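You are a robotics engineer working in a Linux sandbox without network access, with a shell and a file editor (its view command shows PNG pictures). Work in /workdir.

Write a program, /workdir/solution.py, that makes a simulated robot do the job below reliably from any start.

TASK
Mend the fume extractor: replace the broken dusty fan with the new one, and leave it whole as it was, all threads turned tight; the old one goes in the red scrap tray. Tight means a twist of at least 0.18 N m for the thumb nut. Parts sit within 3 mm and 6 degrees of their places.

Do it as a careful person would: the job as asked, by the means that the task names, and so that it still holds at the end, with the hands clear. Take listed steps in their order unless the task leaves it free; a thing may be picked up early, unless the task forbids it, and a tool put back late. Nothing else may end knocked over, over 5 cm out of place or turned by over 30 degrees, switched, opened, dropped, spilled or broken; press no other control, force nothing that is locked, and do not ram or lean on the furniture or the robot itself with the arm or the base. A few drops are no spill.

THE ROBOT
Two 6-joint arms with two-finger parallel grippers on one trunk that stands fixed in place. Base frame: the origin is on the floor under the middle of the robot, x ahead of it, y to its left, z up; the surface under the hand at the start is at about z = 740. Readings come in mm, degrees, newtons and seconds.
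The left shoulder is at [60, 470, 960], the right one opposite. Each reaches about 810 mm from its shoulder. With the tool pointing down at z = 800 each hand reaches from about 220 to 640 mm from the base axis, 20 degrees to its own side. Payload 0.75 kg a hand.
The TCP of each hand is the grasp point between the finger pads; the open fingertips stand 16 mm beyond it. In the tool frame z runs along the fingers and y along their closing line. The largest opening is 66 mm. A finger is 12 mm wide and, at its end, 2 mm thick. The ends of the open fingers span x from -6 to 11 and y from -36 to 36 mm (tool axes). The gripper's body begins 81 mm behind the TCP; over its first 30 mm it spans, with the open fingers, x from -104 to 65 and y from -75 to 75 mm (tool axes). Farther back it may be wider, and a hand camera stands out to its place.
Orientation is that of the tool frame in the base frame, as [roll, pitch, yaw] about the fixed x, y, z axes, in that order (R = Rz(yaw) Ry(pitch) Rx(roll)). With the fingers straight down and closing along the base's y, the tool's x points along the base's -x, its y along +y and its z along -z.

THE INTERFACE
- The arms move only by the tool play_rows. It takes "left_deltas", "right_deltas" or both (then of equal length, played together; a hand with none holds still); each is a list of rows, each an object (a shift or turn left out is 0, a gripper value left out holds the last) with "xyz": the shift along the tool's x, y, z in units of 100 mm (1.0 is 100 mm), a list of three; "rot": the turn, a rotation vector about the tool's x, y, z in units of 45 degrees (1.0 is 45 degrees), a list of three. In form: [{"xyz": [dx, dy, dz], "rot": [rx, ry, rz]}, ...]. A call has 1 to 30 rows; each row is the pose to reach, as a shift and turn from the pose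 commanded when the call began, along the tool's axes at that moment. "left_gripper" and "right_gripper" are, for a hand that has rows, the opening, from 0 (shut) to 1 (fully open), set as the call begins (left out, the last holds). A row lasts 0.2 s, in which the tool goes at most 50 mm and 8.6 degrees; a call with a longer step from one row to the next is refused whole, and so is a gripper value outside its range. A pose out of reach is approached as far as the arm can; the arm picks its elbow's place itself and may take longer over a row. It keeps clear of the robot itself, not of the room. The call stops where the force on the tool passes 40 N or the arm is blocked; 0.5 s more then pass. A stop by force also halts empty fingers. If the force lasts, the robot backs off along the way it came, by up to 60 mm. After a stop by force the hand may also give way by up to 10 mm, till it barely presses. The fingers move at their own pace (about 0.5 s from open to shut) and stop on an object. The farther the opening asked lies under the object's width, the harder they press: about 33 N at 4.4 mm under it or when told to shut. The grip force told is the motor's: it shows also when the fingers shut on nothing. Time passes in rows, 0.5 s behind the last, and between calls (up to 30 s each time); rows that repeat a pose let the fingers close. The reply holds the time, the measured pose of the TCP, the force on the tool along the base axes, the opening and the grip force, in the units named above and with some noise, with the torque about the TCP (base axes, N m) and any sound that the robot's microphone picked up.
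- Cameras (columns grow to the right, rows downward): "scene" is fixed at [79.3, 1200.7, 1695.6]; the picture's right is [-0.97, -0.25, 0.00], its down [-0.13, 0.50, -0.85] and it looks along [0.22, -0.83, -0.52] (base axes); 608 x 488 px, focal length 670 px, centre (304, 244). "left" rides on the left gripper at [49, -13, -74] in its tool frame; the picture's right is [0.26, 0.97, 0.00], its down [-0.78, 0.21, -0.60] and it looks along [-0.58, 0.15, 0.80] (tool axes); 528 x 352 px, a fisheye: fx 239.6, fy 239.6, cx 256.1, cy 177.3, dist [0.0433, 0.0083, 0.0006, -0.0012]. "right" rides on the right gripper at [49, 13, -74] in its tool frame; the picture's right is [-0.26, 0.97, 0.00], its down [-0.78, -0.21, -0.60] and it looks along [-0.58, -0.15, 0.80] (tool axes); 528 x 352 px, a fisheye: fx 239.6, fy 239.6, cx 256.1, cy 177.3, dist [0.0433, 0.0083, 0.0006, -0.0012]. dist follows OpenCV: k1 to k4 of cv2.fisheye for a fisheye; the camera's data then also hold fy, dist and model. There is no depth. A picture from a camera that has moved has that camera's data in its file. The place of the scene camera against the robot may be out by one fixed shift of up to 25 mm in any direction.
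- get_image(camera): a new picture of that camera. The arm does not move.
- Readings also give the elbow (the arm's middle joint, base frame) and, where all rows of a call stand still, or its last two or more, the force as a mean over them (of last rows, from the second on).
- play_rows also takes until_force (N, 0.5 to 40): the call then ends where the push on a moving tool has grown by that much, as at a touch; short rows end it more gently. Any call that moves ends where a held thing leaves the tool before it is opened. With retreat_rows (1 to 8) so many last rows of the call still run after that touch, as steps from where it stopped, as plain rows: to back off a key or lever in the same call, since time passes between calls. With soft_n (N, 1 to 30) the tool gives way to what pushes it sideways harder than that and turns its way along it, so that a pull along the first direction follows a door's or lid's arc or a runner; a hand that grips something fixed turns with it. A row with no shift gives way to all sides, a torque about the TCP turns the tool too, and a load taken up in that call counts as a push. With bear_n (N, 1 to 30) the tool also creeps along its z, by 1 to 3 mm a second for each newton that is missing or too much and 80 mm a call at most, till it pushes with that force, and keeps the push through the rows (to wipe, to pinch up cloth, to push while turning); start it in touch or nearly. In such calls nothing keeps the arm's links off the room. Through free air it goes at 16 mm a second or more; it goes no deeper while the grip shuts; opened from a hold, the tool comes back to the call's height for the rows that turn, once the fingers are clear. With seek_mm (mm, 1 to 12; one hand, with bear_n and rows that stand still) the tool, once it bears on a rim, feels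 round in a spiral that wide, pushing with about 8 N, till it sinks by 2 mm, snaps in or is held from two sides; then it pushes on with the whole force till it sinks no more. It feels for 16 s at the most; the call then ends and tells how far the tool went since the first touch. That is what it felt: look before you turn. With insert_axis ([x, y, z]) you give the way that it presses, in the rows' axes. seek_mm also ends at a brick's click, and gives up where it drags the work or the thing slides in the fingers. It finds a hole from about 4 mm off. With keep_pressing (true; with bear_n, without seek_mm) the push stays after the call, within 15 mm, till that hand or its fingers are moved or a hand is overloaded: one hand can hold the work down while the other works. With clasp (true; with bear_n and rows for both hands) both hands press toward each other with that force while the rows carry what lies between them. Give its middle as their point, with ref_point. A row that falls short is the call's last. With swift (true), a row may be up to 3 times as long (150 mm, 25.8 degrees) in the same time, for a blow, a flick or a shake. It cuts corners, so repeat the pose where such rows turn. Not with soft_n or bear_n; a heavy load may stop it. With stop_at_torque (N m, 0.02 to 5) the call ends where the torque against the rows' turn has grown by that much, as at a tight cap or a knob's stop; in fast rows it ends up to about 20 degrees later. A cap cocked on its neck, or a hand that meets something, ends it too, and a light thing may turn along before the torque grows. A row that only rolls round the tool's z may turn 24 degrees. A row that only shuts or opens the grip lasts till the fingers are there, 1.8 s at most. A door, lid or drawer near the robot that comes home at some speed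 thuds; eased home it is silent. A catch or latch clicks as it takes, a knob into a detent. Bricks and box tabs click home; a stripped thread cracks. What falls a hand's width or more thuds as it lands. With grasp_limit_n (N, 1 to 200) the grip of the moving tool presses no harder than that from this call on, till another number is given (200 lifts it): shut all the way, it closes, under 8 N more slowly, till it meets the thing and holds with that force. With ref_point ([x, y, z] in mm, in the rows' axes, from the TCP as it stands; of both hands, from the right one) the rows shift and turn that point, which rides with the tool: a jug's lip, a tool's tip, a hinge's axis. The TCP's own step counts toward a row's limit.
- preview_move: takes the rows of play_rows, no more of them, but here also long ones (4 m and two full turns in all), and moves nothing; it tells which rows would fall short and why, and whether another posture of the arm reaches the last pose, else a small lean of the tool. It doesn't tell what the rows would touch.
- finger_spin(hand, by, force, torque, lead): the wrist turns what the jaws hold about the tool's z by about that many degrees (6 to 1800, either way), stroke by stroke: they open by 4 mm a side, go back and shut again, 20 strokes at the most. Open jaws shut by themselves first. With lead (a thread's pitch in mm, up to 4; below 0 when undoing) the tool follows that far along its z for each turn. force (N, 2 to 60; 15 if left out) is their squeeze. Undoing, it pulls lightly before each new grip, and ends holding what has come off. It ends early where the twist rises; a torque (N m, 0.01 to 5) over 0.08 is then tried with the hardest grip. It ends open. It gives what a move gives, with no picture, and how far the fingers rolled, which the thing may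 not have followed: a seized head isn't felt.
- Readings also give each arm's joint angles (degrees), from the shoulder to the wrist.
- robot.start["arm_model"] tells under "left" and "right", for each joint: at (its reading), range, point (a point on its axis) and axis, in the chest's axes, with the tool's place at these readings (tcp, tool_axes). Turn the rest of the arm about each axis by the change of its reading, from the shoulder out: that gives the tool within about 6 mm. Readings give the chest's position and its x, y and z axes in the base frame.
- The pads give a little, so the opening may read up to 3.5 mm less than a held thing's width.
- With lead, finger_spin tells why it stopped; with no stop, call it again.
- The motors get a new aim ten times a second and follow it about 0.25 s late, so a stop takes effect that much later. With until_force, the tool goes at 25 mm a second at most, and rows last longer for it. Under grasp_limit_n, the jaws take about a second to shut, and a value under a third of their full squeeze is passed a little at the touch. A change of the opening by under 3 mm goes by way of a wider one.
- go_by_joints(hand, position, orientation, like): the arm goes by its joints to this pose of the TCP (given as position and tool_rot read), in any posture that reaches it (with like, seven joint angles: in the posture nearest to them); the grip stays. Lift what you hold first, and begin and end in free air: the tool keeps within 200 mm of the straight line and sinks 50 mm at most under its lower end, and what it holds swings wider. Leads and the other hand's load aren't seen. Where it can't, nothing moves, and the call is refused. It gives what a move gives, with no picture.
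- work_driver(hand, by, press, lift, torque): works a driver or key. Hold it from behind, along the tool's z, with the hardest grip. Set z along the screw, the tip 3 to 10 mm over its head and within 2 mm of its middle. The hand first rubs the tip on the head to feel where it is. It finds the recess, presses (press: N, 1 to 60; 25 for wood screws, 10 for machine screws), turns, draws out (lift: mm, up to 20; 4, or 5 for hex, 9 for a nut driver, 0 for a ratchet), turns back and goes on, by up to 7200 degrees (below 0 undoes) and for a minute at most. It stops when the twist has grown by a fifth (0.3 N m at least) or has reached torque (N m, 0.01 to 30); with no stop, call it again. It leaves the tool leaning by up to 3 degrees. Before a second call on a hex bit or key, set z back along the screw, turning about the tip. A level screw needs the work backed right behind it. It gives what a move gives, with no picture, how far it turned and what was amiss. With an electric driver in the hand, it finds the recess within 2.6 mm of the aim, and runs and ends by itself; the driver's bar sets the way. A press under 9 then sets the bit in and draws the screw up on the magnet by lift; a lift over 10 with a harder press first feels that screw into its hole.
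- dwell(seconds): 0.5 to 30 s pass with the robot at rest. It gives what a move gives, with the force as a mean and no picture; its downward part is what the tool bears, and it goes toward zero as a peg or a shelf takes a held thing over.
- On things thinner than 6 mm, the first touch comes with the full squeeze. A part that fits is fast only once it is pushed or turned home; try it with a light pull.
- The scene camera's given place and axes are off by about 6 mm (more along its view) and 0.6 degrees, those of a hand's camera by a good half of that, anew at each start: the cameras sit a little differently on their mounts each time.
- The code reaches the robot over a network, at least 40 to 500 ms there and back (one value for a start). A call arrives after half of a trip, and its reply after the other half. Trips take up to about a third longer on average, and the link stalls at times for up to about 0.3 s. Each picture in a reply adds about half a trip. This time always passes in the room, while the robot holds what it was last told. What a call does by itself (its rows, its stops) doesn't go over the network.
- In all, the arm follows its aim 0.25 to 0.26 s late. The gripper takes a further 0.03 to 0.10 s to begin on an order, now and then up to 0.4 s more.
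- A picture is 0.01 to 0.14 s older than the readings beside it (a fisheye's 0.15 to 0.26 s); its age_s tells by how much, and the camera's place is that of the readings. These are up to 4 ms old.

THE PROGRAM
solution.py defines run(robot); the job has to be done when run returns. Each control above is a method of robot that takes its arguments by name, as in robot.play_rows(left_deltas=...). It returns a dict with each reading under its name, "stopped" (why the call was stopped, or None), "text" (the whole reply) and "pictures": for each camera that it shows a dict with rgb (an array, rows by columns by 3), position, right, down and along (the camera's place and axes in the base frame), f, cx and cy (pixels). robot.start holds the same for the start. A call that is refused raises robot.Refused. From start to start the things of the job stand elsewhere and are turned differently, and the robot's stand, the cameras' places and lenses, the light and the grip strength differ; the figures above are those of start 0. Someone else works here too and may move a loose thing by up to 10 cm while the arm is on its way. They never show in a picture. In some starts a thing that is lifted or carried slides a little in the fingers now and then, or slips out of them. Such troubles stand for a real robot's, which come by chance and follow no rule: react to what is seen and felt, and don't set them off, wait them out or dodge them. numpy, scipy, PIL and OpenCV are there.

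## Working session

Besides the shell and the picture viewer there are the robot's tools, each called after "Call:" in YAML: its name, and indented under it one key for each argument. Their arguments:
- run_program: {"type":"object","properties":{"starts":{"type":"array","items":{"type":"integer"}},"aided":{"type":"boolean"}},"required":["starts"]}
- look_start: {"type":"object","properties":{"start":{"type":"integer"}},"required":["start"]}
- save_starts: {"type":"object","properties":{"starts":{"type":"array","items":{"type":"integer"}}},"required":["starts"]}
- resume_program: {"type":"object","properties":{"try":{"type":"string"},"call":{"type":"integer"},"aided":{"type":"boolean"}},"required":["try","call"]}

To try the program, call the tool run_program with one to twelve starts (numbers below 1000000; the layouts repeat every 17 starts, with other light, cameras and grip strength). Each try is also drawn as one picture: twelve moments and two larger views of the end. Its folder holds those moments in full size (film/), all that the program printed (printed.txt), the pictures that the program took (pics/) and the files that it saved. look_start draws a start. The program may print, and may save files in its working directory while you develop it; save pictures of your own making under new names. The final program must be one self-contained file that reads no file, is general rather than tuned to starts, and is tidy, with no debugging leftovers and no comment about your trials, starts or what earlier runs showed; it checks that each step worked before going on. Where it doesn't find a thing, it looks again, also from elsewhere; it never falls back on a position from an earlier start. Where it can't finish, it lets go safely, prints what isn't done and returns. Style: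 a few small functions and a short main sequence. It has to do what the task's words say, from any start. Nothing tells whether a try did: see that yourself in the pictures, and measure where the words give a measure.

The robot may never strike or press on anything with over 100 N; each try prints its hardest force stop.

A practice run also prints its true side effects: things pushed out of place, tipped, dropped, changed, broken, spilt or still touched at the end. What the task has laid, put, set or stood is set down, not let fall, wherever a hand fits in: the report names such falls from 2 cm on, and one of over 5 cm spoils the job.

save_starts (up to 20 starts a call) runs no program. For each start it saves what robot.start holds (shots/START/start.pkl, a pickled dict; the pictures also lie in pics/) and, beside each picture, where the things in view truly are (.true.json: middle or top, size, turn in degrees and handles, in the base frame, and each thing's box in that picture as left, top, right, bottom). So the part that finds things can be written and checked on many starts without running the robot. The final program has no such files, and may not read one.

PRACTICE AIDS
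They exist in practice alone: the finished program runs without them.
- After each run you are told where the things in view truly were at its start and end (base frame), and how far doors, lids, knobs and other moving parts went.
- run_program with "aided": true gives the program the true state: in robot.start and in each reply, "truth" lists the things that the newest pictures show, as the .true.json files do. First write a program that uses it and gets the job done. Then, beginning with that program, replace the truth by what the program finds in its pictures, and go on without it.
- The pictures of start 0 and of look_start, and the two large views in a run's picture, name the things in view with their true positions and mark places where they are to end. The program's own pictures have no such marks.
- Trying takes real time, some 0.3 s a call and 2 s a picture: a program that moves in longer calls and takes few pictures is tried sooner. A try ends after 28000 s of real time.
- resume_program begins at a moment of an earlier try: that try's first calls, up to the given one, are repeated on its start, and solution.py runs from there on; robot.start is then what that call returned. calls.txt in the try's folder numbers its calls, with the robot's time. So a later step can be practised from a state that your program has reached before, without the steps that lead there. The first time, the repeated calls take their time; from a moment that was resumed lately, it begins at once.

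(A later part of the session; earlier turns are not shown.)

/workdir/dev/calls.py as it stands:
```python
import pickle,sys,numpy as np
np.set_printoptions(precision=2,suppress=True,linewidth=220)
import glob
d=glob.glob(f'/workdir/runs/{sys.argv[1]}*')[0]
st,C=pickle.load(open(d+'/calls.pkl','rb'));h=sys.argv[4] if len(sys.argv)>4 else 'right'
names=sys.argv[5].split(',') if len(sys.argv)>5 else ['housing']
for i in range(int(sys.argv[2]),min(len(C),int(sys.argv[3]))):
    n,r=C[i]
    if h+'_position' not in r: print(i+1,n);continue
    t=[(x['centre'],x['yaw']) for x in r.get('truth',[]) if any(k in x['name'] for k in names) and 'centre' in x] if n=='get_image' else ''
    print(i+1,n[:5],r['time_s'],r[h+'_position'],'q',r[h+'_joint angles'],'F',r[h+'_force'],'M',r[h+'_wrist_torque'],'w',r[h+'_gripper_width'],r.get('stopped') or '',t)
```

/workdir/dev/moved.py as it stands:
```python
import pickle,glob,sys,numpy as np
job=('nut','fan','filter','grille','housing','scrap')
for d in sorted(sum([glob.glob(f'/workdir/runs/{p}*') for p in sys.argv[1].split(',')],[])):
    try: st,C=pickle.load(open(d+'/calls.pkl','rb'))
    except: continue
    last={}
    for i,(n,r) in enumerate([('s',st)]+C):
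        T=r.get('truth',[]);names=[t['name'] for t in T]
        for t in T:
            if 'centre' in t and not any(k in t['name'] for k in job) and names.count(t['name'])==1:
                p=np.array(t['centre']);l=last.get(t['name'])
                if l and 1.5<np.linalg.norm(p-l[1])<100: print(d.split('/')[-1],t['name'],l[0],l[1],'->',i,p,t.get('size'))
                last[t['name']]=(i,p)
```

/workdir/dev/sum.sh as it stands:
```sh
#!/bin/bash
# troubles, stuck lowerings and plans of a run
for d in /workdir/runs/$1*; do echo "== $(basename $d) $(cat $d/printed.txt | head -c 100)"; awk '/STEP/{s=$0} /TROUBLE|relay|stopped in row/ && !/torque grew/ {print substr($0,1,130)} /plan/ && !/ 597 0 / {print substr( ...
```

Call:
run_program:
  starts: [3,34,35,36,38,39,40,41,42]
  aided: true

```text
start 3: the program ran to its end; ended at 1211 s after 816 calls; force stops 0; side effects: none; picture: runs/026_start3/film.png
truly, at the start (base frame, mm): extractor housing middle [294.0, -76.0, 789.0], turned -36.0 degrees; new fan middle [495.0, -62.0, 758.0], turned 90.0 degrees; carbon filter middle [294.0, -76.0, 805.0], turned -36.0 degrees; extractor grille middle [294.0, -76.0, 828.0], turned -36.0 degrees; thumb nut middle [244.0, -39.0, 829.0], turned -36.0 degrees; thumb nut middle [344.0, -113.0, 829.0], turned -36.0 degrees; scrap top [489.0, 250.0, 744.0], turned -70.0 degrees; red scrap tray middle [489.0, 250.0, 755.0], turned -70.0 degrees
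truly, at the end (base frame, mm): extractor housing middle [293.0, -80.0, 789.0], turned -38.0 degrees; new fan middle [293.0, -79.0, 772.0], turned 142.0 degrees; carbon filter middle [293.0, -79.0, 805.0], turned -38.0 degrees; extractor grille middle [294.0, -80.0, 828.0], turned -38.0 degrees; thumb nut middle [244.0, -41.0, 829.0], turned -65.0 degrees; thumb nut middle [342.0, -118.0, 829.0], turned -69.0 degrees; broken dusty fan middle [494.0, 256.0, 762.0], turned 19.0 degrees; scrap top [489.0, 250.0, 744.0], turned -70.0 degrees; red scrap tray middle [489.0, 250.0, 755.0], turned -70.0 degrees
The extractor is mended.

start 34: the program ran to its end; ended at 1198 s after 738 calls; force stops 0; side effects: none; picture: runs/026_start34/film.png
truly, at the start (base frame, mm): extractor housing middle [449.0, -167.0, 789.0], turned -81.0 degrees; new fan middle [275.0, -235.0, 758.0], turned 161.0 degrees; carbon filter middle [449.0, -167.0, 805.0], turned -81.0 degrees; extractor grille middle [449.0, -167.0, 828.0], turned -81.0 degrees; thumb nut middle [439.0, -105.0, 829.0], turned -81.0 degrees; thumb nut middle [458.0, -228.0, 829.0], turned -81.0 degrees; scrap top [375.0, 46.0, 744.0], turned -95.0 degrees; red scrap tray middle [375.0, 46.0, 755.0], turned -95.0 degrees; leaflet middle [657.0, -20.0, 873.0], turned -97.0 degrees
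truly, at the end (base frame, mm): extractor housing middle [445.0, -167.0, 789.0], turned -81.0 degrees; new fan middle [445.0, -167.0, 772.0], turned -171.0 degrees; carbon filter middle [445.0, -167.0, 805.0], turned -81.0 degrees; extractor grille middle [445.0, -168.0, 828.0], turned -81.0 degrees; thumb nut middle [435.0, -106.0, 829.0], turned -114.0 degrees; thumb nut middle [455.0, -229.0, 829.0], turned -117.0 degrees; broken dusty fan middle [372.0, 50.0, 762.0], turned -96.0 degrees; scrap top [375.0, 46.0, 744.0], turned -95.0 degrees; green plug middle [384.0, 396.0, 746.0], turned -90.0 degrees; yellow plug middle [384.0, 510.0, 746.0], turned -90.0 degrees
The extractor is mended.

start 35: the program ran to its end; ended at 1459 s after 843 calls; force stops 0; side effects: none; picture: runs/026_start35/film.png
truly, at the start (base frame, mm): extractor housing middle [323.0, -176.0, 789.0], turned -64.0 degrees; new fan middle [471.0, -381.0, 758.0], turned 13.0 degrees; carbon filter middle [323.0, -176.0, 805.0], turned -64.0 degrees; extractor grille middle [323.0, -176.0, 828.0], turned -64.0 degrees; thumb nut middle [296.0, -120.0, 829.0], turned -64.0 degrees; thumb nut middle [350.0, -232.0, 829.0], turned -64.0 degrees; scrap top [408.0, 173.0, 744.0], turned -68.0 degrees; red scrap tray middle [408.0, 173.0, 755.0], turned -68.0 degrees; leaflet middle [643.0, -118.0, 873.0], turned -90.0 degrees; green plug middle [384.0, 396.0, 746.0], turned -90.0 degrees
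truly, at the end (base frame, mm): extractor housing middle [319.0, -180.0, 789.0], turned -67.0 degrees; carbon filter middle [318.0, -179.0, 805.0], turned -67.0 degrees; extractor grille middle [319.0, -181.0, 828.0], turned -67.0 degrees; thumb nut middle [295.0, -122.0, 829.0], turned -88.0 degrees; thumb nut middle [343.0, -237.0, 829.0], turned -98.0 degrees; broken dusty fan middle [407.0, 174.0, 762.0], turned -68.0 degrees; scrap top [408.0, 173.0, 744.0], turned -68.0 degrees; green plug middle [384.0, 396.0, 746.0], turned -90.0 degrees; red scrap tray middle [408.0, 173.0, 755.0], turned -68.0 degrees
The extractor is mended.

start 36: the program ran to its end; ended at 1343 s after 857 calls; force stops 0; side effects: none; picture: runs/026_start36/film.png
truly, at the start (base frame, mm): extractor housing middle [565.0, -243.0, 789.0], turned -95.0 degrees; new fan middle [380.0, -409.0, 758.0], turned 162.0 degrees; carbon filter middle [565.0, -243.0, 805.0], turned -95.0 degrees; extractor grille middle [565.0, -243.0, 828.0], turned -95.0 degrees; thumb nut middle [570.0, -181.0, 829.0], turned -95.0 degrees; thumb nut middle [560.0, -304.0, 829.0], turned -95.0 degrees; scrap top [482.0, -3.0, 744.0], turned -84.0 degrees; red scrap tray middle [482.0, -3.0, 755.0], turned -84.0 degrees
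truly, at the end (base frame, mm): extractor housing middle [560.0, -244.0, 789.0], turned -98.0 degrees; new fan middle [559.0, -244.0, 772.0], turned 172.0 degrees; carbon filter middle [559.0, -244.0, 805.0], turned -98.0 degrees; extractor grille middle [560.0, -244.0, 828.0], turned -98.0 degrees; thumb nut middle [568.0, -182.0, 829.0], turned 141.0 degrees; thumb nut middle [551.0, -305.0, 829.0], turned -129.0 degrees; broken dusty fan middle [478.0, 0.0, 762.0], turned -85.0 degrees; scrap top [482.0, -3.0, 744.0], turned -85.0 degrees; yellow plug middle [484.0, 460.0, 746.0], turned -90.0 degrees; green plug middle [484.0, 346.0, 746.0], turned -90.0 degrees
The extractor is mended.

start 38: the program ran to its end; ended at 1286 s after 809 calls; force stops 0; side effects: none; picture: runs/026_start38/film.png
truly, at the start (base frame, mm): extractor housing middle [354.0, -84.0, 789.0], turned -167.0 degrees; new fan middle [431.0, -341.0, 758.0], turned -123.0 degrees; carbon filter middle [354.0, -84.0, 805.0], turned -167.0 degrees; extractor grille middle [354.0, -84.0, 828.0], turned -167.0 degrees; thumb nut middle [415.0, -70.0, 829.0], turned -167.0 degrees; thumb nut middle [294.0, -98.0, 829.0], turned -167.0 degrees; scrap top [329.0, 158.0, 744.0], turned -93.0 degrees; red scrap tray middle [329.0, 158.0, 755.0], turned -93.0 degrees; leaflet middle [675.0, 59.0, 873.0], turned -78.0 degrees
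truly, at the end (base frame, mm): extractor housing middle [351.0, -82.0, 789.0], turned -170.0 degrees; carbon filter middle [351.0, -81.0, 805.0], turned -170.0 degrees; extractor grille middle [350.0, -83.0, 828.0], turned -170.0 degrees; thumb nut middle [412.0, -71.0, 829.0], turned 150.0 degrees; thumb nut middle [290.0, -93.0, 829.0], turned 161.0 degrees; broken dusty fan middle [331.0, 158.0, 762.0], turned 177.0 degrees; scrap top [329.0, 158.0, 744.0], turned -93.0 degrees; red scrap tray middle [329.0, 158.0, 755.0], turned -93.0 degrees
The extractor is mended.

start 39: the program ran to its end; ended at 1256 s after 833 calls; force stops 0; side effects: none; picture: runs/026_start39/film.png
truly, at the start (base frame, mm): extractor housing middle [439.0, -120.0, 789.0], turned -66.0 degrees; new fan middle [412.0, -284.0, 758.0], turned -67.0 degrees; carbon filter middle [439.0, -120.0, 805.0], turned -66.0 degrees; extractor grille middle [439.0, -120.0, 828.0], turned -66.0 degrees; thumb nut middle [414.0, -63.0, 829.0], turned -66.0 degrees; thumb nut middle [465.0, -177.0, 829.0], turned -66.0 degrees; scrap top [384.0, 115.0, 744.0], turned -106.0 degrees; red scrap tray middle [384.0, 115.0, 755.0], turned -106.0 degrees; leaflet middle [705.0, -178.0, 873.0], turned -94.0 degrees; green plug middle [434.0, 346.0, 746.0], turned -90.0 degrees
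truly, at the end (base frame, mm): extractor housing middle [435.0, -122.0, 789.0], turned -67.0 degrees; carbon filter middle [436.0, -122.0, 805.0], turned -67.0 degrees; extractor grille middle [436.0, -123.0, 828.0], turned -67.0 degrees; thumb nut middle [411.0, -65.0, 829.0], turned -134.0 degrees; thumb nut middle [460.0, -179.0, 829.0], turned -122.0 degrees; broken dusty fan middle [384.0, 115.0, 762.0], turned -15.0 degrees; scrap top [384.0, 115.0, 744.0], turned -106.0 degrees; yellow plug middle [434.0, 460.0, 746.0], turned -90.0 degrees; green plug middle [434.0, 346.0, 746.0], turned -90.0 degrees
The extractor is mended.

start 40: the program ran to its end; ended at 1136 s after 738 calls; force stops 0; side effects: none; picture: runs/026_start40/film.png
truly, at the start (base frame, mm): extractor housing middle [297.0, -221.0, 789.0], turned -96.0 degrees; new fan middle [259.0, -406.0, 758.0], turned -165.0 degrees; carbon filter middle [297.0, -221.0, 805.0], turned -96.0 degrees; extractor grille middle [297.0, -221.0, 828.0], turned -96.0 degrees; thumb nut middle [303.0, -159.0, 829.0], turned -96.0 degrees; thumb nut middle [291.0, -282.0, 829.0], turned -96.0 degrees; scrap top [326.0, 75.0, 744.0], turned -71.0 degrees; red scrap tray middle [326.0, 75.0, 755.0], turned -71.0 degrees; leaflet middle [600.0, -263.0, 873.0], turned -85.0 degrees; green plug middle [384.0, 346.0, 746.0], turned -90.0 degrees
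truly, at the end (base frame, mm): extractor housing middle [296.0, -225.0, 789.0], turned -97.0 degrees; new fan middle [296.0, -225.0, 772.0], turned -96.0 degrees; carbon filter middle [296.0, -224.0, 805.0], turned -97.0 degrees; extractor grille middle [297.0, -225.0, 828.0], turned -97.0 degrees; thumb nut middle [303.0, -163.0, 829.0], turned -113.0 degrees; thumb nut middle [289.0, -286.0, 829.0], turned -139.0 degrees; broken dusty fan middle [326.0, 75.0, 762.0], turned -71.0 degrees; scrap top [326.0, 75.0, 744.0], turned -71.0 degrees; yellow plug middle [384.0, 460.0, 746.0], turned -90.0 degrees; green plug middle [384.0, 346.0, 746.0], turned -90.0 degrees; leaflet middle [600.0, -263.0, 873.0], turned -85.0 degrees
The extractor is mended.

start 41: the program ran to its end; ended at 1136 s after 792 calls; force stops 0; side effects: none; picture: runs/026_start41/film.png
truly, at the start (base frame, mm): extractor housing middle [457.0, -153.0, 789.0], turned -95.0 degrees; new fan middle [367.0, -418.0, 758.0], turned 4.0 degrees; carbon filter middle [457.0, -153.0, 805.0], turned -95.0 degrees; extractor grille middle [457.0, -153.0, 828.0], turned -95.0 degrees; thumb nut middle [462.0, -91.0, 829.0], turned -95.0 degrees; thumb nut middle [451.0, -214.0, 829.0], turned -95.0 degrees; scrap top [320.0, 37.0, 744.0], turned -58.0 degrees; red scrap tray middle [320.0, 37.0, 755.0], turned -58.0 degrees; green plug middle [384.0, 346.0, 746.0], turned -90.0 degrees
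truly, at the end (base frame, mm): extractor housing middle [452.0, -151.0, 789.0], turned -95.0 degrees; new fan middle [452.0, -151.0, 772.0], turned -5.0 degrees; carbon filter middle [452.0, -151.0, 805.0], turned -95.0 degrees; extractor grille middle [452.0, -152.0, 828.0], turned -94.0 degrees; thumb nut middle [457.0, -89.0, 829.0], turned -142.0 degrees; thumb nut middle [446.0, -213.0, 829.0], turned -112.0 degrees; broken dusty fan middle [316.0, 40.0, 762.0], turned -59.0 degrees; scrap top [320.0, 38.0, 744.0], turned -58.0 degrees; yellow plug middle [384.0, 460.0, 746.0], turned -90.0 degrees; green plug middle [384.0, 346.0, 746.0], turned -90.0 degrees
The extractor is mended.

start 42: the program ran to its end; ended at 1199 s after 744 calls; force stops 0; side effects: none; picture: runs/026_start42/film.png
truly, at the start (base frame, mm): extractor housing middle [324.0, -239.0, 789.0], turned -69.0 degrees; new fan middle [477.0, -376.0, 758.0], turned -55.0 degrees; carbon filter middle [324.0, -239.0, 805.0], turned -69.0 degrees; extractor grille middle [324.0, -239.0, 828.0], turned -69.0 degrees; thumb nut middle [302.0, -182.0, 829.0], turned -69.0 degrees; thumb nut middle [347.0, -297.0, 829.0], turned -69.0 degrees; scrap top [303.0, -35.0, 744.0], turned -90.0 degrees; yellow plug middle [334.0, 460.0, 746.0], turned -90.0 degrees; green plug middle [334.0, 346.0, 746.0], turned -90.0 degrees; wiring chart middle [644.0, 640.0, 906.0], turned -90.0 degrees; safety goggles middle [680.0, -617.0, 777.0], turned -105.0 degrees
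truly, at the end (base frame, mm): extractor housing middle [323.0, -240.0, 789.0], turned -68.0 degrees; carbon filter middle [323.0, -239.0, 805.0], turned -68.0 degrees; extractor grille middle [323.0, -239.0, 828.0], turned -68.0 degrees; thumb nut middle [300.0, -182.0, 829.0], turned -89.0 degrees; thumb nut middle [346.0, -297.0, 829.0], turned -98.0 degrees; broken dusty fan middle [303.0, -36.0, 762.0], turned -90.0 degrees; scrap top [303.0, -35.0, 744.0], turned -90.0 degrees; yellow plug middle [334.0, 460.0, 746.0], turned -90.0 degrees; green plug middle [334.0, 346.0, 746.0], turned -90.0 degrees
The extractor is mended.
```

```bash
cd /workdir; dev/sum.sh 026 30; python3 dev/moved.py 026; for d in runs/026*; do echo $d $(grep -B1 "\] tight " $d/log.txt | grep -v '^--' | cut -d' ' -f2- | tr -s ' ' | tr '\n' ';'); done
```

```text
== 026_start3 The extractor is mended.
[407] plan old fan 597 8 roll 15.70 -2.48 [486.97 248.71 767
[444] plan new fan 597 8 roll -0.67 -39.76 [284.87 -70.14 77
   stuck 1 unsettled 5
== 026_start34 The extractor is mended.
[356] plan old fan 597 8 roll -17.49 20.27 [377.45  49.14 76
   stuck 1 unsettled 2
== 026_start35 The extractor is mended.
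[380] relay [256.   -12.   765.39] yaw 0.0 tilt 0.0
   stuck 1 unsettled 3
== 026_start36 The extractor is mended.
[378] plan old fan 597 16 roll -16.64 -2.47 [484.81  -2.32 7
[415] TROUBLE the new fan is not where it was
   stuck 4 unsettled 5
== 026_start38 The extractor is mended.
[404] plan old fan 597 16 roll -32.67 -1.52 [334.42 153.23 7
   stuck 1 unsettled 3
== 026_start39 The extractor is mended.
[346] TROUBLE the hand did not get to the filter
[407] relay [276.   -16.   765.51] yaw 0.0 tilt 0.0
   stuck 1 unsettled 3
== 026_start40 The extractor is mended.
[355] plan old fan 597 8 roll 8.22 0.49 [304.51  79.52 769.4
   stuck 1 unsettled 2
== 026_start41 The extractor is mended.
   stuck 1 unsettled 4
== 026_start42 The extractor is mended.
   stuck 1 unsettled 1
runs/026_start3 firm 0 [0. 0. 0.35 0.36];tight -0.07 -0.66;firm 0.00 [0. 0. 0.13 0.21 0.3 0.31 0.36];tight -0.09 2.23;
runs/026_start34 firm 0.04 [0. 0. 0.29 0.17 0.39 0.42];tight -0.09 0.11;firm 0 [0. 0. 0.39 0.48];tight -0.12 0.74;
runs/026_start35 firm 0 [0. 0. 0.22 0.11 0.1 0.18 0.33 0.44];tight -0.09 0.19;firm 0.00 [0. 0. 0.26 0.24 0.14 0.04 0.14 0.32 0.4 0.44];tight -0.09 0.42;
runs/026_start36 firm 0.05 [0. 0. 0.28 0.24 0.18 0.06 0.1 0.23 0.3 0.4 ];tight -0.09 0.36;firm 0.00 [0. 0. 0.21 0.07 0.16 0.18 0.24 0.42 0.44];tight -0.25 0.58;
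runs/026_start38 firm 0.00 [0. 0. 0.43 0.44];tight -0.09 0.31;firm 0.04 [0. 0. 0.42 0.44];tight -0.10 0.72;
runs/026_start39 firm 0 [0. 0. 0.41 0.42];tight -0.12 0.84;firm 0 [0. 0. 0.33 0.51 0.56];tight -0.08 0.39;
runs/026_start40 firm 0 [0. 0. 0.18 0.28 0.43 0.45];tight -0.09 -0.37;firm 0.02 [0. 0. 0.28 0.34 0.3 ];tight -0.08 0.00;
runs/026_start41 firm 0 [0. 0. 0.38 0.25 0.49];tight -0.09 0.35;firm 0.02 [0. 0. 0.38 0.36];tight -0.12 1.92;
runs/026_start42 firm 0 [0. 0. 0.14 0.29 0.35 0.43];tight -0.09 0.58;firm 0 [0. 0. 0.07 0.2 0.18 0.24 0.29 0.37];tight -0.08 0.57;
```

```bash
cd /workdir; for d in runs/026*; do echo $d; awk '/STEP/{s=$0} /lowered/{split($0,a,"[][]"); split(a[4],b," "); if (b[3]>2) print "   ",$0}' $d/log.txt; done; awk -F'[][]' '$2>=330 && $2<=375' runs/026_start39/log.txt | cut -c1-200; python3 dev/calls.py 026_start39 336 348 | cut -c1-170; grep -h "  go " runs/026*/log.txt | awk '$NF>2.5' 
```

```text
runs/026_start3
    [542] lowered grille [-2.28  0.88 19.54] yaw 0.3 tilt 0.1
runs/026_start34
    [634] lowered thumb nut [-0.45 -0.38  6.31] yaw -0.2 tilt 0.9
runs/026_start35
    [606] lowered thumb nut [-0.46  0.28  8.08] yaw -0.1 tilt 3.6
runs/026_start36
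    [495] lowered filter [-0.37  0.9  23.01] yaw 0.0 tilt 1.0
    [505] lowered filter [-0.69  1.19 23.65] yaw -0.0 tilt 0.2
    [716] lowered thumb nut [-1.3  -0.58  7.17] yaw -7.4 tilt 2.8
    [727] lowered thumb nut [-1.11  0.04  7.93] yaw -7.6 tilt 2.2
runs/026_start38
    [170] lowered thumb nut [ 6.51 -0.12  5.4 ] yaw 0.2 tilt 4.4
runs/026_start39
    [153] lowered thumb nut [ 0.17 -1.49  3.85] yaw 0.7 tilt 0.8
    [272] lowered thumb nut [ 0.44 -1.05  3.19] yaw 1.2 tilt 9.0
    [604] lowered thumb nut [-0.43  5.48  8.76] yaw -4.4 tilt 6.8
runs/026_start40
    [632] lowered thumb nut [ 2.95 -2.58  9.21] yaw 0.0 tilt 3.6
runs/026_start41
    [402] lowered old fan [-0.87  2.71  2.07] yaw 0.3 tilt 0.4
    [515] lowered grille [ 0.19 -1.96 12.14] yaw 1.6 tilt 8.0
runs/026_start42
    [626] lowered thumb nut [-0.35  3.15 10.04] yaw -0.3 tilt 3.0
    [634] lowered thumb nut [ 0.76 -0.74  3.28] yaw -0.0 tilt 1.4
[336] park filter [ 508.   -488.    751.01] yaw 0.0 tilt 0.0
[337] plan filter 597 0 roll -72.00 -2.29 [ 508.   -488.    751.01] yaw 180.0 tilt 0.0
[340]   see filter [ 435.18 -120.84  803.39] -65 0 0.96; [ 435.18 -120.84  803.39] -65 0 0.96;
[346]   go 5 1.20 [ 4.25 -2.97 -0.78] 5.18
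[346]   grip at [ 4.25 -2.97 -0.78] [-0.14 -1.92 -1.42  0.07  0.37 -0.1 ]
[346] TROUBLE the hand did not get to the filter
[354]   see extractor [ 434.92 -120.24  822.11] -65 0 0.99; [ 434.92 -120.24  822.11] -65 0 0.99;
[369] park filter [ 520.   -484.    751.01] yaw 0.0 tilt 0.0
[370] plan filter 597 0 roll -71.91 -1.73 [ 520.   -484.    751.01] yaw 180.0 tilt 0.0
[374]   see filter [ 434.61 -121.34  803.52] -65 0 0.93; [ 434.61 -121.34  803.52] -65 0 0.93;
[375]   grip at [-0.37  1.09 -0.31] [-0.11 -0.23  0.07  0.35 -0.12 -0.36]
337 play_ 519.0 [350.7, -646.8, 1051.2] q [-31.8, -4.0, 0.0, 96.4, 0.8, 87.0, -33.4] F [-3.6, 3.4, -2.0] M [-0.07, -0.07, -0.02] w 27.9  
338 play_ 523.8 [436.7, -117.8, 862.1] q [42.9, 37.8, 0.0, 71.5, 0.4, 70.3, -72.8] F [-4.1, -5.0, 0.1] M [0.11, -0.1, -0.03] w 27.9  
339 dwell 524.9 [436.8, -117.6, 862.2] q [42.9, 37.8, 0.0, 71.4, 0.4, 70.3, -72.8] F [-3.8, -4.2, -0.7] M [0.1, -0.08, -0.01] w 27.9  
340 get_image
341 play_ 527.2 [436.4, -116.8, 819.2] q [43.0, 41.3, 0.0, 73.9, 0.5, 64.3, -73.6] F [1.2, 0.6, 4.8] M [-0.1, 0.0, 0.0] w 28.0  
342 play_ 528.1 [436.3, -116.9, 819.3] q [42.9, 41.3, 0.0, 73.9, 0.8, 64.3, -73.5] F [5.2, 5.2, 3.4] M [0.06, -0.21, 0.08] w 28.4  
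343 play_ 529.1 [436.2, -117.2, 819.4] q [42.9, 41.2, 0.0, 73.9, 0.8, 64.3, -73.7] F [4.0, 5.2, 2.3] M [0.09, -0.19, 0.01] w 28.3  
344 play_ 530.1 [436.2, -117.4, 819.2] q [42.8, 41.2, 0.0, 74.0, 0.9, 64.3, -73.7] F [5.2, 6.9, 2.1] M [0.03, -0.13, 0.1] w 28.2  
345 play_ 531.0 [435.9, -118.3, 819.1] q [42.7, 41.1, 0.0, 74.2, 1.0, 64.3, -73.7] F [4.0, 7.1, 2.6] M [0.01, 0.0, 0.01] w 27.9  
346 play_ 532.0 [442.2, -121.9, 820.3] q [42.1, 41.1, 0.0, 74.0, 0.5, 64.1, -73.1] F [-1.5, -1.8, -2.8] M [0.01, 0.0, 0.0] w 27.9  
347 go_by 532.8 [442.3, -121.8, 820.5] q [42.1, 41.1, 0.0, 74.0, 0.5, 64.1, -73.1] F [-1.4, 0.2, -0.3] M [0.01, -0.04, -0.04] w 27.9  
348 play_ 534.4 [442.2, -121.7, 820.6] q [42.1, 41.1, 0.0, 73.9, 0.6, 64.1, -73.1] F [-1.4, -1.0, 0.7] M [0.04, -0.05, 0.0] w 48.9  
[346]   go 5 1.20 [ 4.25 -2.97 -0.78] 5.18
```

Call:
run_program:
  starts: [43,44,45,46,47,48,49,50,51,52,53,54]
  aided: true

```text
start 43: the program ran to its end; ended at 1689 s after 1048 calls; force stops 0; side effects: none; picture: runs/027_start43/film.png
truly, at the start (base frame, mm): extractor housing middle [391.0, -60.0, 789.0], turned -75.0 degrees; new fan middle [522.0, -307.0, 758.0], turned -161.0 degrees; carbon filter middle [391.0, -60.0, 805.0], turned -75.0 degrees; extractor grille middle [391.0, -60.0, 828.0], turned -75.0 degrees; thumb nut middle [375.0, 0.0, 829.0], turned -75.0 degrees; thumb nut middle [407.0, -119.0, 829.0], turned -75.0 degrees; scrap top [395.0, 143.0, 744.0], turned -66.0 degrees; red scrap tray middle [395.0, 143.0, 755.0], turned -66.0 degrees
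truly, at the end (base frame, mm): extractor housing middle [385.0, -66.0, 789.0], turned -75.0 degrees; carbon filter middle [386.0, -65.0, 805.0], turned -75.0 degrees; extractor grille middle [386.0, -65.0, 828.0], turned -75.0 degrees; thumb nut middle [369.0, -6.0, 829.0], turned -114.0 degrees; thumb nut middle [402.0, -126.0, 829.0], turned -106.0 degrees; broken dusty fan middle [396.0, 143.0, 762.0], turned -66.0 degrees; scrap top [395.0, 143.0, 744.0], turned -66.0 degrees; red scrap tray middle [395.0, 143.0, 755.0], turned -66.0 degrees
The extractor is mended.

start 44: the program ran to its end; ended at 1569 s after 895 calls; force stops 0; side effects: none; picture: runs/027_start44/film.png
truly, at the start (base frame, mm): extractor housing middle [448.0, -128.0, 789.0], turned -130.0 degrees; new fan middle [478.0, -426.0, 758.0], turned -59.0 degrees; carbon filter middle [448.0, -128.0, 805.0], turned -130.0 degrees; extractor grille middle [448.0, -128.0, 828.0], turned -130.0 degrees; thumb nut middle [487.0, -81.0, 829.0], turned -130.0 degrees; thumb nut middle [408.0, -176.0, 829.0], turned -130.0 degrees; scrap top [441.0, 95.0, 744.0], turned -111.0 degrees; red scrap tray middle [441.0, 95.0, 755.0], turned -111.0 degrees; green plug middle [434.0, 346.0, 746.0], turned -90.0 degrees
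truly, at the end (base frame, mm): extractor housing middle [443.0, -133.0, 789.0], turned -132.0 degrees; carbon filter middle [443.0, -134.0, 805.0], turned -132.0 degrees; extractor grille middle [442.0, -133.0, 828.0], turned -132.0 degrees; thumb nut middle [484.0, -87.0, 829.0], turned 176.0 degrees; thumb nut middle [402.0, -179.0, 829.0], turned -175.0 degrees; broken dusty fan middle [444.0, 96.0, 762.0], turned -112.0 degrees; scrap top [441.0, 95.0, 744.0], turned -111.0 degrees
The extractor is mended.

start 45: the program ran to its end; ended at 1270 s after 815 calls; force stops 0; side effects: none; picture: runs/027_start45/film.png
truly, at the start (base frame, mm): extractor housing middle [396.0, -158.0, 789.0], turned -117.0 degrees; new fan middle [320.0, -370.0, 758.0], turned -52.0 degrees; carbon filter middle [396.0, -158.0, 805.0], turned -117.0 degrees; extractor grille middle [396.0, -158.0, 828.0], turned -117.0 degrees; thumb nut middle [424.0, -103.0, 829.0], turned -117.0 degrees; thumb nut middle [369.0, -213.0, 829.0], turned -117.0 degrees; scrap top [412.0, 91.0, 744.0], turned -95.0 degrees; red scrap tray middle [412.0, 91.0, 755.0], turned -95.0 degrees; leaflet middle [729.0, -126.0, 873.0], turned -92.0 degrees; green plug middle [434.0, 346.0, 746.0], turned -90.0 degrees
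truly, at the end (base frame, mm): extractor housing middle [396.0, -160.0, 789.0], turned -118.0 degrees; carbon filter middle [396.0, -159.0, 805.0], turned -118.0 degrees; extractor grille middle [395.0, -160.0, 828.0], turned -118.0 degrees; thumb nut middle [425.0, -105.0, 829.0], turned -147.0 degrees; thumb nut middle [367.0, -214.0, 829.0], turned -142.0 degrees; broken dusty fan middle [412.0, 91.0, 762.0], turned -95.0 degrees; scrap top [412.0, 91.0, 744.0], turned -95.0 degrees
The extractor is mended.

start 46: the program ran to its end; ended at 1238 s after 853 calls; force stops 0; side effects: none; picture: runs/027_start46/film.png
truly, at the start (base frame, mm): extractor housing middle [404.0, -114.0, 789.0], turned -81.0 degrees; new fan middle [461.0, -306.0, 758.0], turned 113.0 degrees; carbon filter middle [404.0, -114.0, 805.0], turned -81.0 degrees; extractor grille middle [404.0, -114.0, 828.0], turned -81.0 degrees; thumb nut middle [394.0, -52.0, 829.0], turned -81.0 degrees; thumb nut middle [414.0, -175.0, 829.0], turned -81.0 degrees; scrap top [406.0, 99.0, 744.0], turned -96.0 degrees; red scrap tray middle [406.0, 99.0, 755.0], turned -96.0 degrees; green plug middle [434.0, 346.0, 746.0], turned -90.0 degrees
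truly, at the end (base frame, mm): extractor housing middle [404.0, -113.0, 789.0], turned -83.0 degrees; carbon filter middle [404.0, -113.0, 805.0], turned -83.0 degrees; extractor grille middle [405.0, -113.0, 828.0], turned -83.0 degrees; thumb nut middle [397.0, -51.0, 829.0], turned -167.0 degrees; thumb nut middle [411.0, -174.0, 829.0], turned -103.0 degrees; broken dusty fan middle [411.0, 99.0, 762.0], turned -6.0 degrees; scrap top [406.0, 99.0, 744.0], turned -96.0 degrees; yellow plug middle [434.0, 460.0, 746.0], turned -90.0 degrees; green plug middle [434.0, 346.0, 746.0], turned -90.0 degrees
The extractor is mended.

start 47: the program ran to its end; ended at 1610 s after 1034 calls; force stops 0; side effects: none; picture: runs/027_start47/film.png
truly, at the start (base frame, mm): extractor housing middle [365.0, -137.0, 789.0], turned -68.0 degrees; new fan middle [488.0, -400.0, 758.0], turned -41.0 degrees; carbon filter middle [365.0, -137.0, 805.0], turned -68.0 degrees; extractor grille middle [365.0, -137.0, 828.0], turned -68.0 degrees; thumb nut middle [341.0, -79.0, 829.0], turned -68.0 degrees; thumb nut middle [388.0, -194.0, 829.0], turned -68.0 degrees; scrap top [456.0, 78.0, 744.0], turned -120.0 degrees; red scrap tray middle [456.0, 78.0, 755.0], turned -120.0 degrees
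truly, at the end (base frame, mm): extractor housing middle [359.0, -140.0, 789.0], turned -64.0 degrees; new fan middle [359.0, -140.0, 772.0], turned 26.0 degrees; carbon filter middle [359.0, -140.0, 805.0], turned -64.0 degrees; extractor grille middle [359.0, -141.0, 828.0], turned -64.0 degrees; thumb nut middle [332.0, -84.0, 829.0], turned -100.0 degrees; thumb nut middle [386.0, -196.0, 829.0], turned -118.0 degrees; broken dusty fan middle [457.0, 75.0, 762.0], turned -30.0 degrees; scrap top [456.0, 77.0, 744.0], turned -120.0 degrees
The extractor is mended.

start 48: the program ran to its end; ended at 1272 s after 836 calls; force stops 0; side effects: none; picture: runs/027_start48/film.png
truly, at the start (base frame, mm): extractor housing middle [500.0, -86.0, 789.0], turned -92.0 degrees; new fan middle [397.0, -340.0, 758.0], turned 73.0 degrees; carbon filter middle [500.0, -86.0, 805.0], turned -92.0 degrees; extractor grille middle [500.0, -86.0, 828.0], turned -92.0 degrees; thumb nut middle [502.0, -24.0, 829.0], turned -92.0 degrees; thumb nut middle [498.0, -148.0, 829.0], turned -92.0 degrees; scrap top [493.0, 142.0, 744.0], turned -91.0 degrees; red scrap tray middle [493.0, 142.0, 755.0], turned -91.0 degrees; green plug middle [384.0, 396.0, 746.0], turned -90.0 degrees; leaflet middle [700.0, -110.0, 873.0], turned -83.0 degrees
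truly, at the end (base frame, mm): extractor housing middle [493.0, -90.0, 789.0], turned -93.0 degrees; carbon filter middle [492.0, -90.0, 805.0], turned -93.0 degrees; extractor grille middle [493.0, -89.0, 828.0], turned -93.0 degrees; thumb nut middle [496.0, -28.0, 829.0], turned -130.0 degrees; thumb nut middle [489.0, -152.0, 829.0], turned -128.0 degrees; broken dusty fan middle [494.0, 143.0, 762.0], turned -1.0 degrees; scrap top [493.0, 142.0, 744.0], turned -91.0 degrees
The extractor is mended.

start 49: the program ran to its end; ended at 1410 s after 911 calls; force stops 0; side effects: none; picture: runs/027_start49/film.png
truly, at the start (base frame, mm): extractor housing middle [457.0, -225.0, 789.0], turned -79.0 degrees; new fan middle [406.0, -412.0, 758.0], turned -25.0 degrees; carbon filter middle [457.0, -225.0, 805.0], turned -79.0 degrees; extractor grille middle [457.0, -225.0, 828.0], turned -79.0 degrees; thumb nut middle [445.0, -164.0, 829.0], turned -79.0 degrees; thumb nut middle [468.0, -286.0, 829.0], turned -79.0 degrees; scrap top [455.0, 125.0, 744.0], turned -73.0 degrees; red scrap tray middle [455.0, 125.0, 755.0], turned -73.0 degrees; leaflet middle [690.0, -277.0, 873.0], turned -90.0 degrees; green plug middle [484.0, 346.0, 746.0], turned -90.0 degrees
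truly, at the end (base frame, mm): extractor housing middle [453.0, -225.0, 789.0], turned -79.0 degrees; carbon filter middle [454.0, -225.0, 805.0], turned -79.0 degrees; extractor grille middle [453.0, -225.0, 828.0], turned -79.0 degrees; thumb nut middle [442.0, -164.0, 829.0], turned -102.0 degrees; thumb nut middle [464.0, -286.0, 829.0], turned -116.0 degrees; broken dusty fan middle [454.0, 124.0, 762.0], turned -73.0 degrees; scrap top [455.0, 125.0, 744.0], turned -73.0 degrees; green plug middle [484.0, 346.0, 746.0], turned -90.0 degrees
The extractor is mended.

start 50: the program ran to its end; ended at 1141 s after 728 calls; force stops 0; side effects: none; picture: runs/027_start50/film.png
truly, at the start (base frame, mm): extractor housing middle [320.0, -270.0, 789.0], turned -48.0 degrees; new fan middle [400.0, -507.0, 758.0], turned -71.0 degrees; carbon filter middle [320.0, -270.0, 805.0], turned -48.0 degrees; extractor grille middle [320.0, -270.0, 828.0], turned -48.0 degrees; thumb nut middle [278.0, -224.0, 829.0], turned -48.0 degrees; thumb nut middle [361.0, -316.0, 829.0], turned -48.0 degrees; scrap top [318.0, -29.0, 744.0], turned 57.0 degrees; yellow plug middle [334.0, 410.0, 746.0], turned -90.0 degrees; wiring chart middle [644.0, 590.0, 906.0], turned -90.0 degrees; green plug middle [334.0, 296.0, 746.0], turned -90.0 degrees
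truly, at the end (base frame, mm): extractor housing middle [317.0, -272.0, 789.0], turned -49.0 degrees; carbon filter middle [318.0, -272.0, 805.0], turned -49.0 degrees; extractor grille middle [318.0, -271.0, 828.0], turned -49.0 degrees; thumb nut middle [276.0, -225.0, 829.0], turned -84.0 degrees; thumb nut middle [358.0, -318.0, 829.0], turned -123.0 degrees; broken dusty fan middle [318.0, -28.0, 762.0], turned -33.0 degrees; scrap top [318.0, -29.0, 744.0], turned 57.0 degrees; yellow plug middle [334.0, 410.0, 746.0], turned -90.0 degrees; green plug middle [334.0, 296.0, 746.0], turned -90.0 degrees; wiring chart middle [644.0, 590.0, 906.0], turned -90.0 degrees
The extractor is mended.

start 51: the program ran to its end; ended at 1408 s after 827 calls; force stops 0; side effects: none; picture: runs/027_start51/film.png
truly, at the start (base frame, mm): extractor housing middle [449.0, -167.0, 789.0], turned -81.0 degrees; new fan middle [275.0, -235.0, 758.0], turned 161.0 degrees; carbon filter middle [449.0, -167.0, 805.0], turned -81.0 degrees; extractor grille middle [449.0, -167.0, 828.0], turned -81.0 degrees; thumb nut middle [439.0, -105.0, 829.0], turned -81.0 degrees; thumb nut middle [458.0, -228.0, 829.0], turned -81.0 degrees; scrap top [375.0, 46.0, 744.0], turned -95.0 degrees; red scrap tray middle [375.0, 46.0, 755.0], turned -95.0 degrees; safety goggles middle [730.0, -567.0, 777.0], turned -105.0 degrees; leaflet middle [657.0, -20.0, 873.0], turned -97.0 degrees
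truly, at the end (base frame, mm): extractor housing middle [445.0, -168.0, 789.0], turned -82.0 degrees; new fan middle [445.0, -168.0, 772.0], turned -172.0 degrees; carbon filter middle [445.0, -168.0, 805.0], turned -82.0 degrees; extractor grille middle [446.0, -168.0, 828.0], turned -82.0 degrees; thumb nut middle [437.0, -107.0, 829.0], turned -103.0 degrees; thumb nut middle [453.0, -230.0, 829.0], turned -109.0 degrees; broken dusty fan middle [374.0, 51.0, 762.0], turned -96.0 degrees; scrap top [375.0, 47.0, 744.0], turned -95.0 degrees; green plug middle [384.0, 396.0, 746.0], turned -90.0 degrees; yellow plug middle [384.0, 510.0, 746.0], turned -90.0 degrees
The extractor is mended.

start 52: the program ran to its end; ended at 989 s after 601 calls; force stops 0; side effects: none; picture: runs/027_start52/film.png
truly, at the start (base frame, mm): extractor housing middle [323.0, -176.0, 789.0], turned -64.0 degrees; new fan middle [471.0, -381.0, 758.0], turned 13.0 degrees; carbon filter middle [323.0, -176.0, 805.0], turned -64.0 degrees; extractor grille middle [323.0, -176.0, 828.0], turned -64.0 degrees; thumb nut middle [296.0, -120.0, 829.0], turned -64.0 degrees; thumb nut middle [350.0, -232.0, 829.0], turned -64.0 degrees; scrap top [408.0, 173.0, 744.0], turned -68.0 degrees; red scrap tray middle [408.0, 173.0, 755.0], turned -68.0 degrees; leaflet middle [643.0, -118.0, 873.0], turned -90.0 degrees; green plug middle [384.0, 396.0, 746.0], turned -90.0 degrees
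truly, at the end (base frame, mm): extractor housing middle [321.0, -176.0, 789.0], turned -62.0 degrees; new fan middle [321.0, -176.0, 772.0], turned 28.0 degrees; carbon filter middle [355.0, -633.0, 752.0], turned 150.0 degrees; extractor grille middle [301.0, -395.0, 750.0], turned -90.0 degrees; thumb nut middle [580.0, -467.0, 747.0], turned -110.0 degrees; thumb nut middle [258.0, -589.0, 747.0], turned -123.0 degrees; broken dusty fan middle [407.0, 174.0, 762.0], turned -68.0 degrees; scrap top [408.0, 173.0, 744.0], turned -68.0 degrees; leaflet middle [643.0, -118.0, 873.0], turned -90.0 degrees; green plug middle [384.0, 396.0, 746.0], turned -90.0 degrees; yellow plug middle [384.0, 510.0, 746.0], turned -90.0 degrees; red scrap tray middle [408.0, 173.0, 755.0], turned -68.0 degrees
Stopped: the filter is out of reach. Not done: fit filter, fit grille, fit thumb nut, tighten thumb nut, fit thumb nut, tighten thumb nut, put back, stow.

start 53: the program ran to its end; ended at 1190 s after 822 calls; force stops 0; side effects: none; picture: runs/027_start53/film.png
truly, at the start (base frame, mm): extractor housing middle [565.0, -243.0, 789.0], turned -95.0 degrees; new fan middle [380.0, -409.0, 758.0], turned 162.0 degrees; carbon filter middle [565.0, -243.0, 805.0], turned -95.0 degrees; extractor grille middle [565.0, -243.0, 828.0], turned -95.0 degrees; thumb nut middle [570.0, -181.0, 829.0], turned -95.0 degrees; thumb nut middle [560.0, -304.0, 829.0], turned -95.0 degrees; scrap top [482.0, -3.0, 744.0], turned -84.0 degrees; red scrap tray middle [482.0, -3.0, 755.0], turned -84.0 degrees; green plug middle [484.0, 346.0, 746.0], turned -90.0 degrees
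truly, at the end (base frame, mm): extractor housing middle [555.0, -244.0, 789.0], turned -99.0 degrees; new fan middle [555.0, -244.0, 772.0], turned 171.0 degrees; carbon filter middle [555.0, -244.0, 805.0], turned -99.0 degrees; extractor grille middle [556.0, -245.0, 828.0], turned -99.0 degrees; thumb nut middle [546.0, -305.0, 829.0], turned -130.0 degrees; broken dusty fan middle [485.0, -1.0, 762.0], turned -85.0 degrees; scrap top [482.0, -3.0, 744.0], turned -85.0 degrees; yellow plug middle [484.0, 460.0, 746.0], turned -90.0 degrees; green plug middle [484.0, 346.0, 746.0], turned -90.0 degrees
The extractor is mended.

start 54: the program ran to its end; ended at 1237 s after 845 calls; force stops 0; side effects: none; picture: runs/027_start54/film.png
truly, at the start (base frame, mm): extractor housing middle [294.0, -76.0, 789.0], turned -36.0 degrees; new fan middle [495.0, -61.0, 758.0], turned 90.0 degrees; carbon filter middle [294.0, -76.0, 805.0], turned -36.0 degrees; extractor grille middle [294.0, -76.0, 828.0], turned -36.0 degrees; thumb nut middle [244.0, -39.0, 829.0], turned -36.0 degrees; thumb nut middle [344.0, -113.0, 829.0], turned -36.0 degrees; scrap top [489.0, 250.0, 744.0], turned -70.0 degrees; red scrap tray middle [489.0, 250.0, 755.0], turned -70.0 degrees; leaflet middle [713.0, 46.0, 873.0], turned -88.0 degrees
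truly, at the end (base frame, mm): extractor housing middle [293.0, -77.0, 789.0], turned -36.0 degrees; new fan middle [293.0, -77.0, 772.0], turned 144.0 degrees; carbon filter middle [292.0, -77.0, 805.0], turned -36.0 degrees; extractor grille middle [293.0, -77.0, 828.0], turned -36.0 degrees; thumb nut middle [243.0, -40.0, 829.0], turned -70.0 degrees; thumb nut middle [343.0, -114.0, 829.0], turned -70.0 degrees; broken dusty fan middle [488.0, 249.0, 762.0], turned 20.0 degrees; scrap top [489.0, 250.0, 744.0], turned -70.0 degrees; green plug middle [384.0, 496.0, 746.0], turned -90.0 degrees; red scrap tray middle [489.0, 250.0, 755.0], turned -70.0 degrees
The extractor is mended.
```

```bash
cd /workdir; dev/sum.sh 027 30; python3 dev/moved.py 027; awk '/STEP fit filter/{p=1} p' runs/027_start52/log.txt | cut -c1-200 | head -40; grep "park filter\|wall" runs/027_start52/log.txt
```

```text
== 027_start43 The extractor is mended.
[270]   >> play_rows ['heard: thud', 'stopped in row 9 (right hand): the held thing left the tool; the commanded pose is now the m
[271] TROUBLE the thumb nut slipped out of the fingers
[434] plan old fan 597 16 roll 2.03 7.99 [396.76 140.95 769.
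[786] TROUBLE the thumb nut did not go into its place
[886] TROUBLE the thumb nut did not go into its place
   stuck 16 unsettled 4
== 027_start44 The extractor is mended.
[310] TROUBLE the grille slipped out of the fingers
[344] TROUBLE the grille is not where it was
[453] relay [288.   -16.   763.67] yaw 0.0 tilt 0.0
   stuck 0 unsettled 1
== 027_start45 The extractor is mended.
[362] relay [276.   -16.   764.59] yaw 0.0 tilt 0.0
[667] TROUBLE the thumb nut is not where it was
   stuck 1 unsettled 1
== 027_start46 The extractor is mended.
[383] relay [268. -16. 764.] yaw 0.0 tilt 0.0
   stuck 4 unsettled 7
== 027_start47 The extractor is mended.
[147]   >> play_rows ['stopped in row 9 (right hand): the held thing left the tool; the commanded pose is now the measured one']
[148] TROUBLE the thumb nut slipped out of the fingers
[224] plan thumb nut 597 8 roll -27.50 -88.88 [ 464.   -624.
[249] plan thumb nut 597 40 roll 149.25 -30.49 [ 468.33 -622
[307] plan thumb nut 597 40 roll 148.36 -30.77 [ 468.33 -622
[585] relay [320.     4.   764.47] yaw 0.0 tilt 0.0
   stuck 0 unsettled 5
== 027_start48 The extractor is mended.
[59] plan extractor 597 8 roll -1.97 -2.87 [ 443.4  -152.07 
[395] relay [276.   -36.   765.26] yaw 0.0 tilt 0.0
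[821] plan extractor 597 8 roll -1.64 -0.84 [506.42 -86.29 8
   stuck 1 unsettled 3
== 027_start49 The extractor is mended.
[345]   >> play_rows ['stopped in row 10 (right hand): the held thing left the tool; the commanded pose is now the measured one']
[346] TROUBLE the filter slipped out of the fingers
[411] relay [340.   -20.   764.49] yaw 0.0 tilt 0.0
[460] TROUBLE the old fan is not where it was
[502] plan old fan 597 24 roll -21.64 19.50 [455.73 123.16 7
   stuck 3 unsettled 1
== 027_start50 The extractor is mended.
   stuck 0 unsettled 0
== 027_start51 The extractor is mended.
[384] plan old fan 597 8 roll -15.95 20.45 [377.34  48.87 76
   stuck 4 unsettled 10
== 027_start52 Stopped: the filter is out of reach. Not done: fit filter, fit grille, fit thumb nut, tighten thumb 
[388] relay [256.   -16.   766.22] yaw 0.0 tilt 0.0
[474]   >> play_rows ['stopped in row 10 (right hand): the held thing left the tool; the commanded pose is now the measured one']
[475] TROUBLE the new fan slipped out of the fingers
[534] TROUBLE the filter is not where it was
[555] TROUBLE the filter is out of reach
[566] TROUBLE the filter is out of reach
[577] TROUBLE the filter is out of reach
[588] TROUBLE the filter is out of reach
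[599] TROUBLE the filter is out of reach
   stuck 0 unsettled 1
== 027_start53 The extractor is mended.
[384] plan old fan 597 16 roll -15.10 -2.50 [484.13  -3.21 7
[472]   >> play_rows ['stopped in row 3 (right hand): the held thing left the tool; the commanded pose is now the measured one']
[473] TROUBLE the filter slipped out of the fingers
   stuck 0 unsettled 2
== 027_start54 The extractor is mended.
[416] plan old fan 597 8 roll 14.60 -2.57 [487.75 247.95 769
[451] plan new fan 597 8 roll -0.62 -40.87 [283.22 -72.84 77
[534]   >> play_rows ['stopped in row 8 (right hand): the held thing left the tool; the commanded pose is now the measured one']
[535] TROUBLE the grille slipped out of the fingers
   stuck 0 unsettled 6
[522] STEP fit filter
[526]   see filter [ 396.85 -567.5   750.88] 150 0 0.95; [ 396.85 -567.5   750.88] 150 0 0.95;
[529]   see extractor [ 317.93 -176.44  822.67] -62 0 0.90; [ 317.93 -176.44  822.67] -62 0 0.90;
[530] plan filter 597 0 roll 13.73 -69.21 [ 317.93 -176.44  803.87] yaw -62.1 tilt 0.0
[534]   see filter [ 380.23 -583.84  752.41] 150 1 0.34; [ 412.56 -553.3   749.81] 151 1 0.24;
[534] TROUBLE the filter is not where it was
[542]   see filter [ 379.85 -583.91  751.81] 150 1 0.37; [ 411.39 -551.89  751.84] 150 0 0.28;
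[545]   see filter [ 353.24 -631.6   749.67] 150 0 0.94; [ 362.5  -636.62  750.8 ] 150 1 0.63;
[548]   see filter [ 352.56 -631.2   750.68] 150 0 0.99; [ 352.56 -631.2   750.68] 150 0 0.99;
[551]   see filter [ 352.64 -631.28  750.57] 150 0 0.99; [ 352.64 -631.28  750.57] 150 0 0.99;
[554]   see extractor [ 318.15 -176.3   822.82] -62 0 0.91; [ 318.15 -176.3   822.82] -62 0 0.91;
[555] TROUBLE the filter is out of reach
[562]   see filter [ 352.64 -631.17  750.6 ] 150 0 0.99; [ 352.64 -631.17  750.6 ] 150 0 0.99;
[565]   see extractor [ 318.02 -176.09  822.76] -62 0 0.90; [ 318.02 -176.09  822.76] -62 0 0.90;
[566] TROUBLE the filter is out of reach
[573]   see filter [ 352.71 -631.58  750.53] 150 0 0.99; [ 352.71 -631.58  750.53] 150 0 0.99;
[576]   see extractor [ 318.06 -176.09  822.75] -62 0 0.92; [ 318.06 -176.09  822.75] -62 0 0.92;
[577] TROUBLE the filter is out of reach
[584]   see filter [ 352.36 -631.21  750.88] 150 0 0.98; [ 352.36 -631.21  750.88] 150 0 0.98;
[587]   see extractor [ 317.89 -176.22  823.  ] -62 0 0.90; [ 317.89 -176.22  823.  ] -62 0 0.90;
[588] TROUBLE the filter is out of reach
[595]   see filter [ 352.71 -631.33  750.42] 150 0 0.99; [ 352.71 -631.33  750.42] 150 0 0.99;
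[598]   see extractor [ 317.87 -176.31  822.75] -62 0 0.92; [ 317.87 -176.31  822.75] -62 0 0.92;
[599] TROUBLE the filter is out of reach
[601] cpu 61.13
[4] wall -704.00
[351] park filter [ 396.   -568.    751.72] yaw 0.0 tilt 0.0
```

```bash
cd /workdir; python3 - <<'E'
import cv2,glob,numpy as np
ims=[]
for f in sorted(glob.glob('runs/027_start52/film/*.png'))[2:10]:
    im=cv2.imread(f);print(im.shape);ims.append(cv2.resize(np.uint8(255*(im[:300,150:450]/255.)**.55),None,fx=1.55,fy=1.55,interpolation=cv2.INTER_CUBIC))
cv2.imwrite('/tmp/a.png',np.vstack([np.hstack(ims[:4]),np.hstack(ims[4:])]))
E
```

```text
(400, 640, 3)
(400, 640, 3)
(400, 640, 3)
(400, 640, 3)
(400, 640, 3)
(400, 640, 3)
(400, 640, 3)
(400, 640, 3)
```

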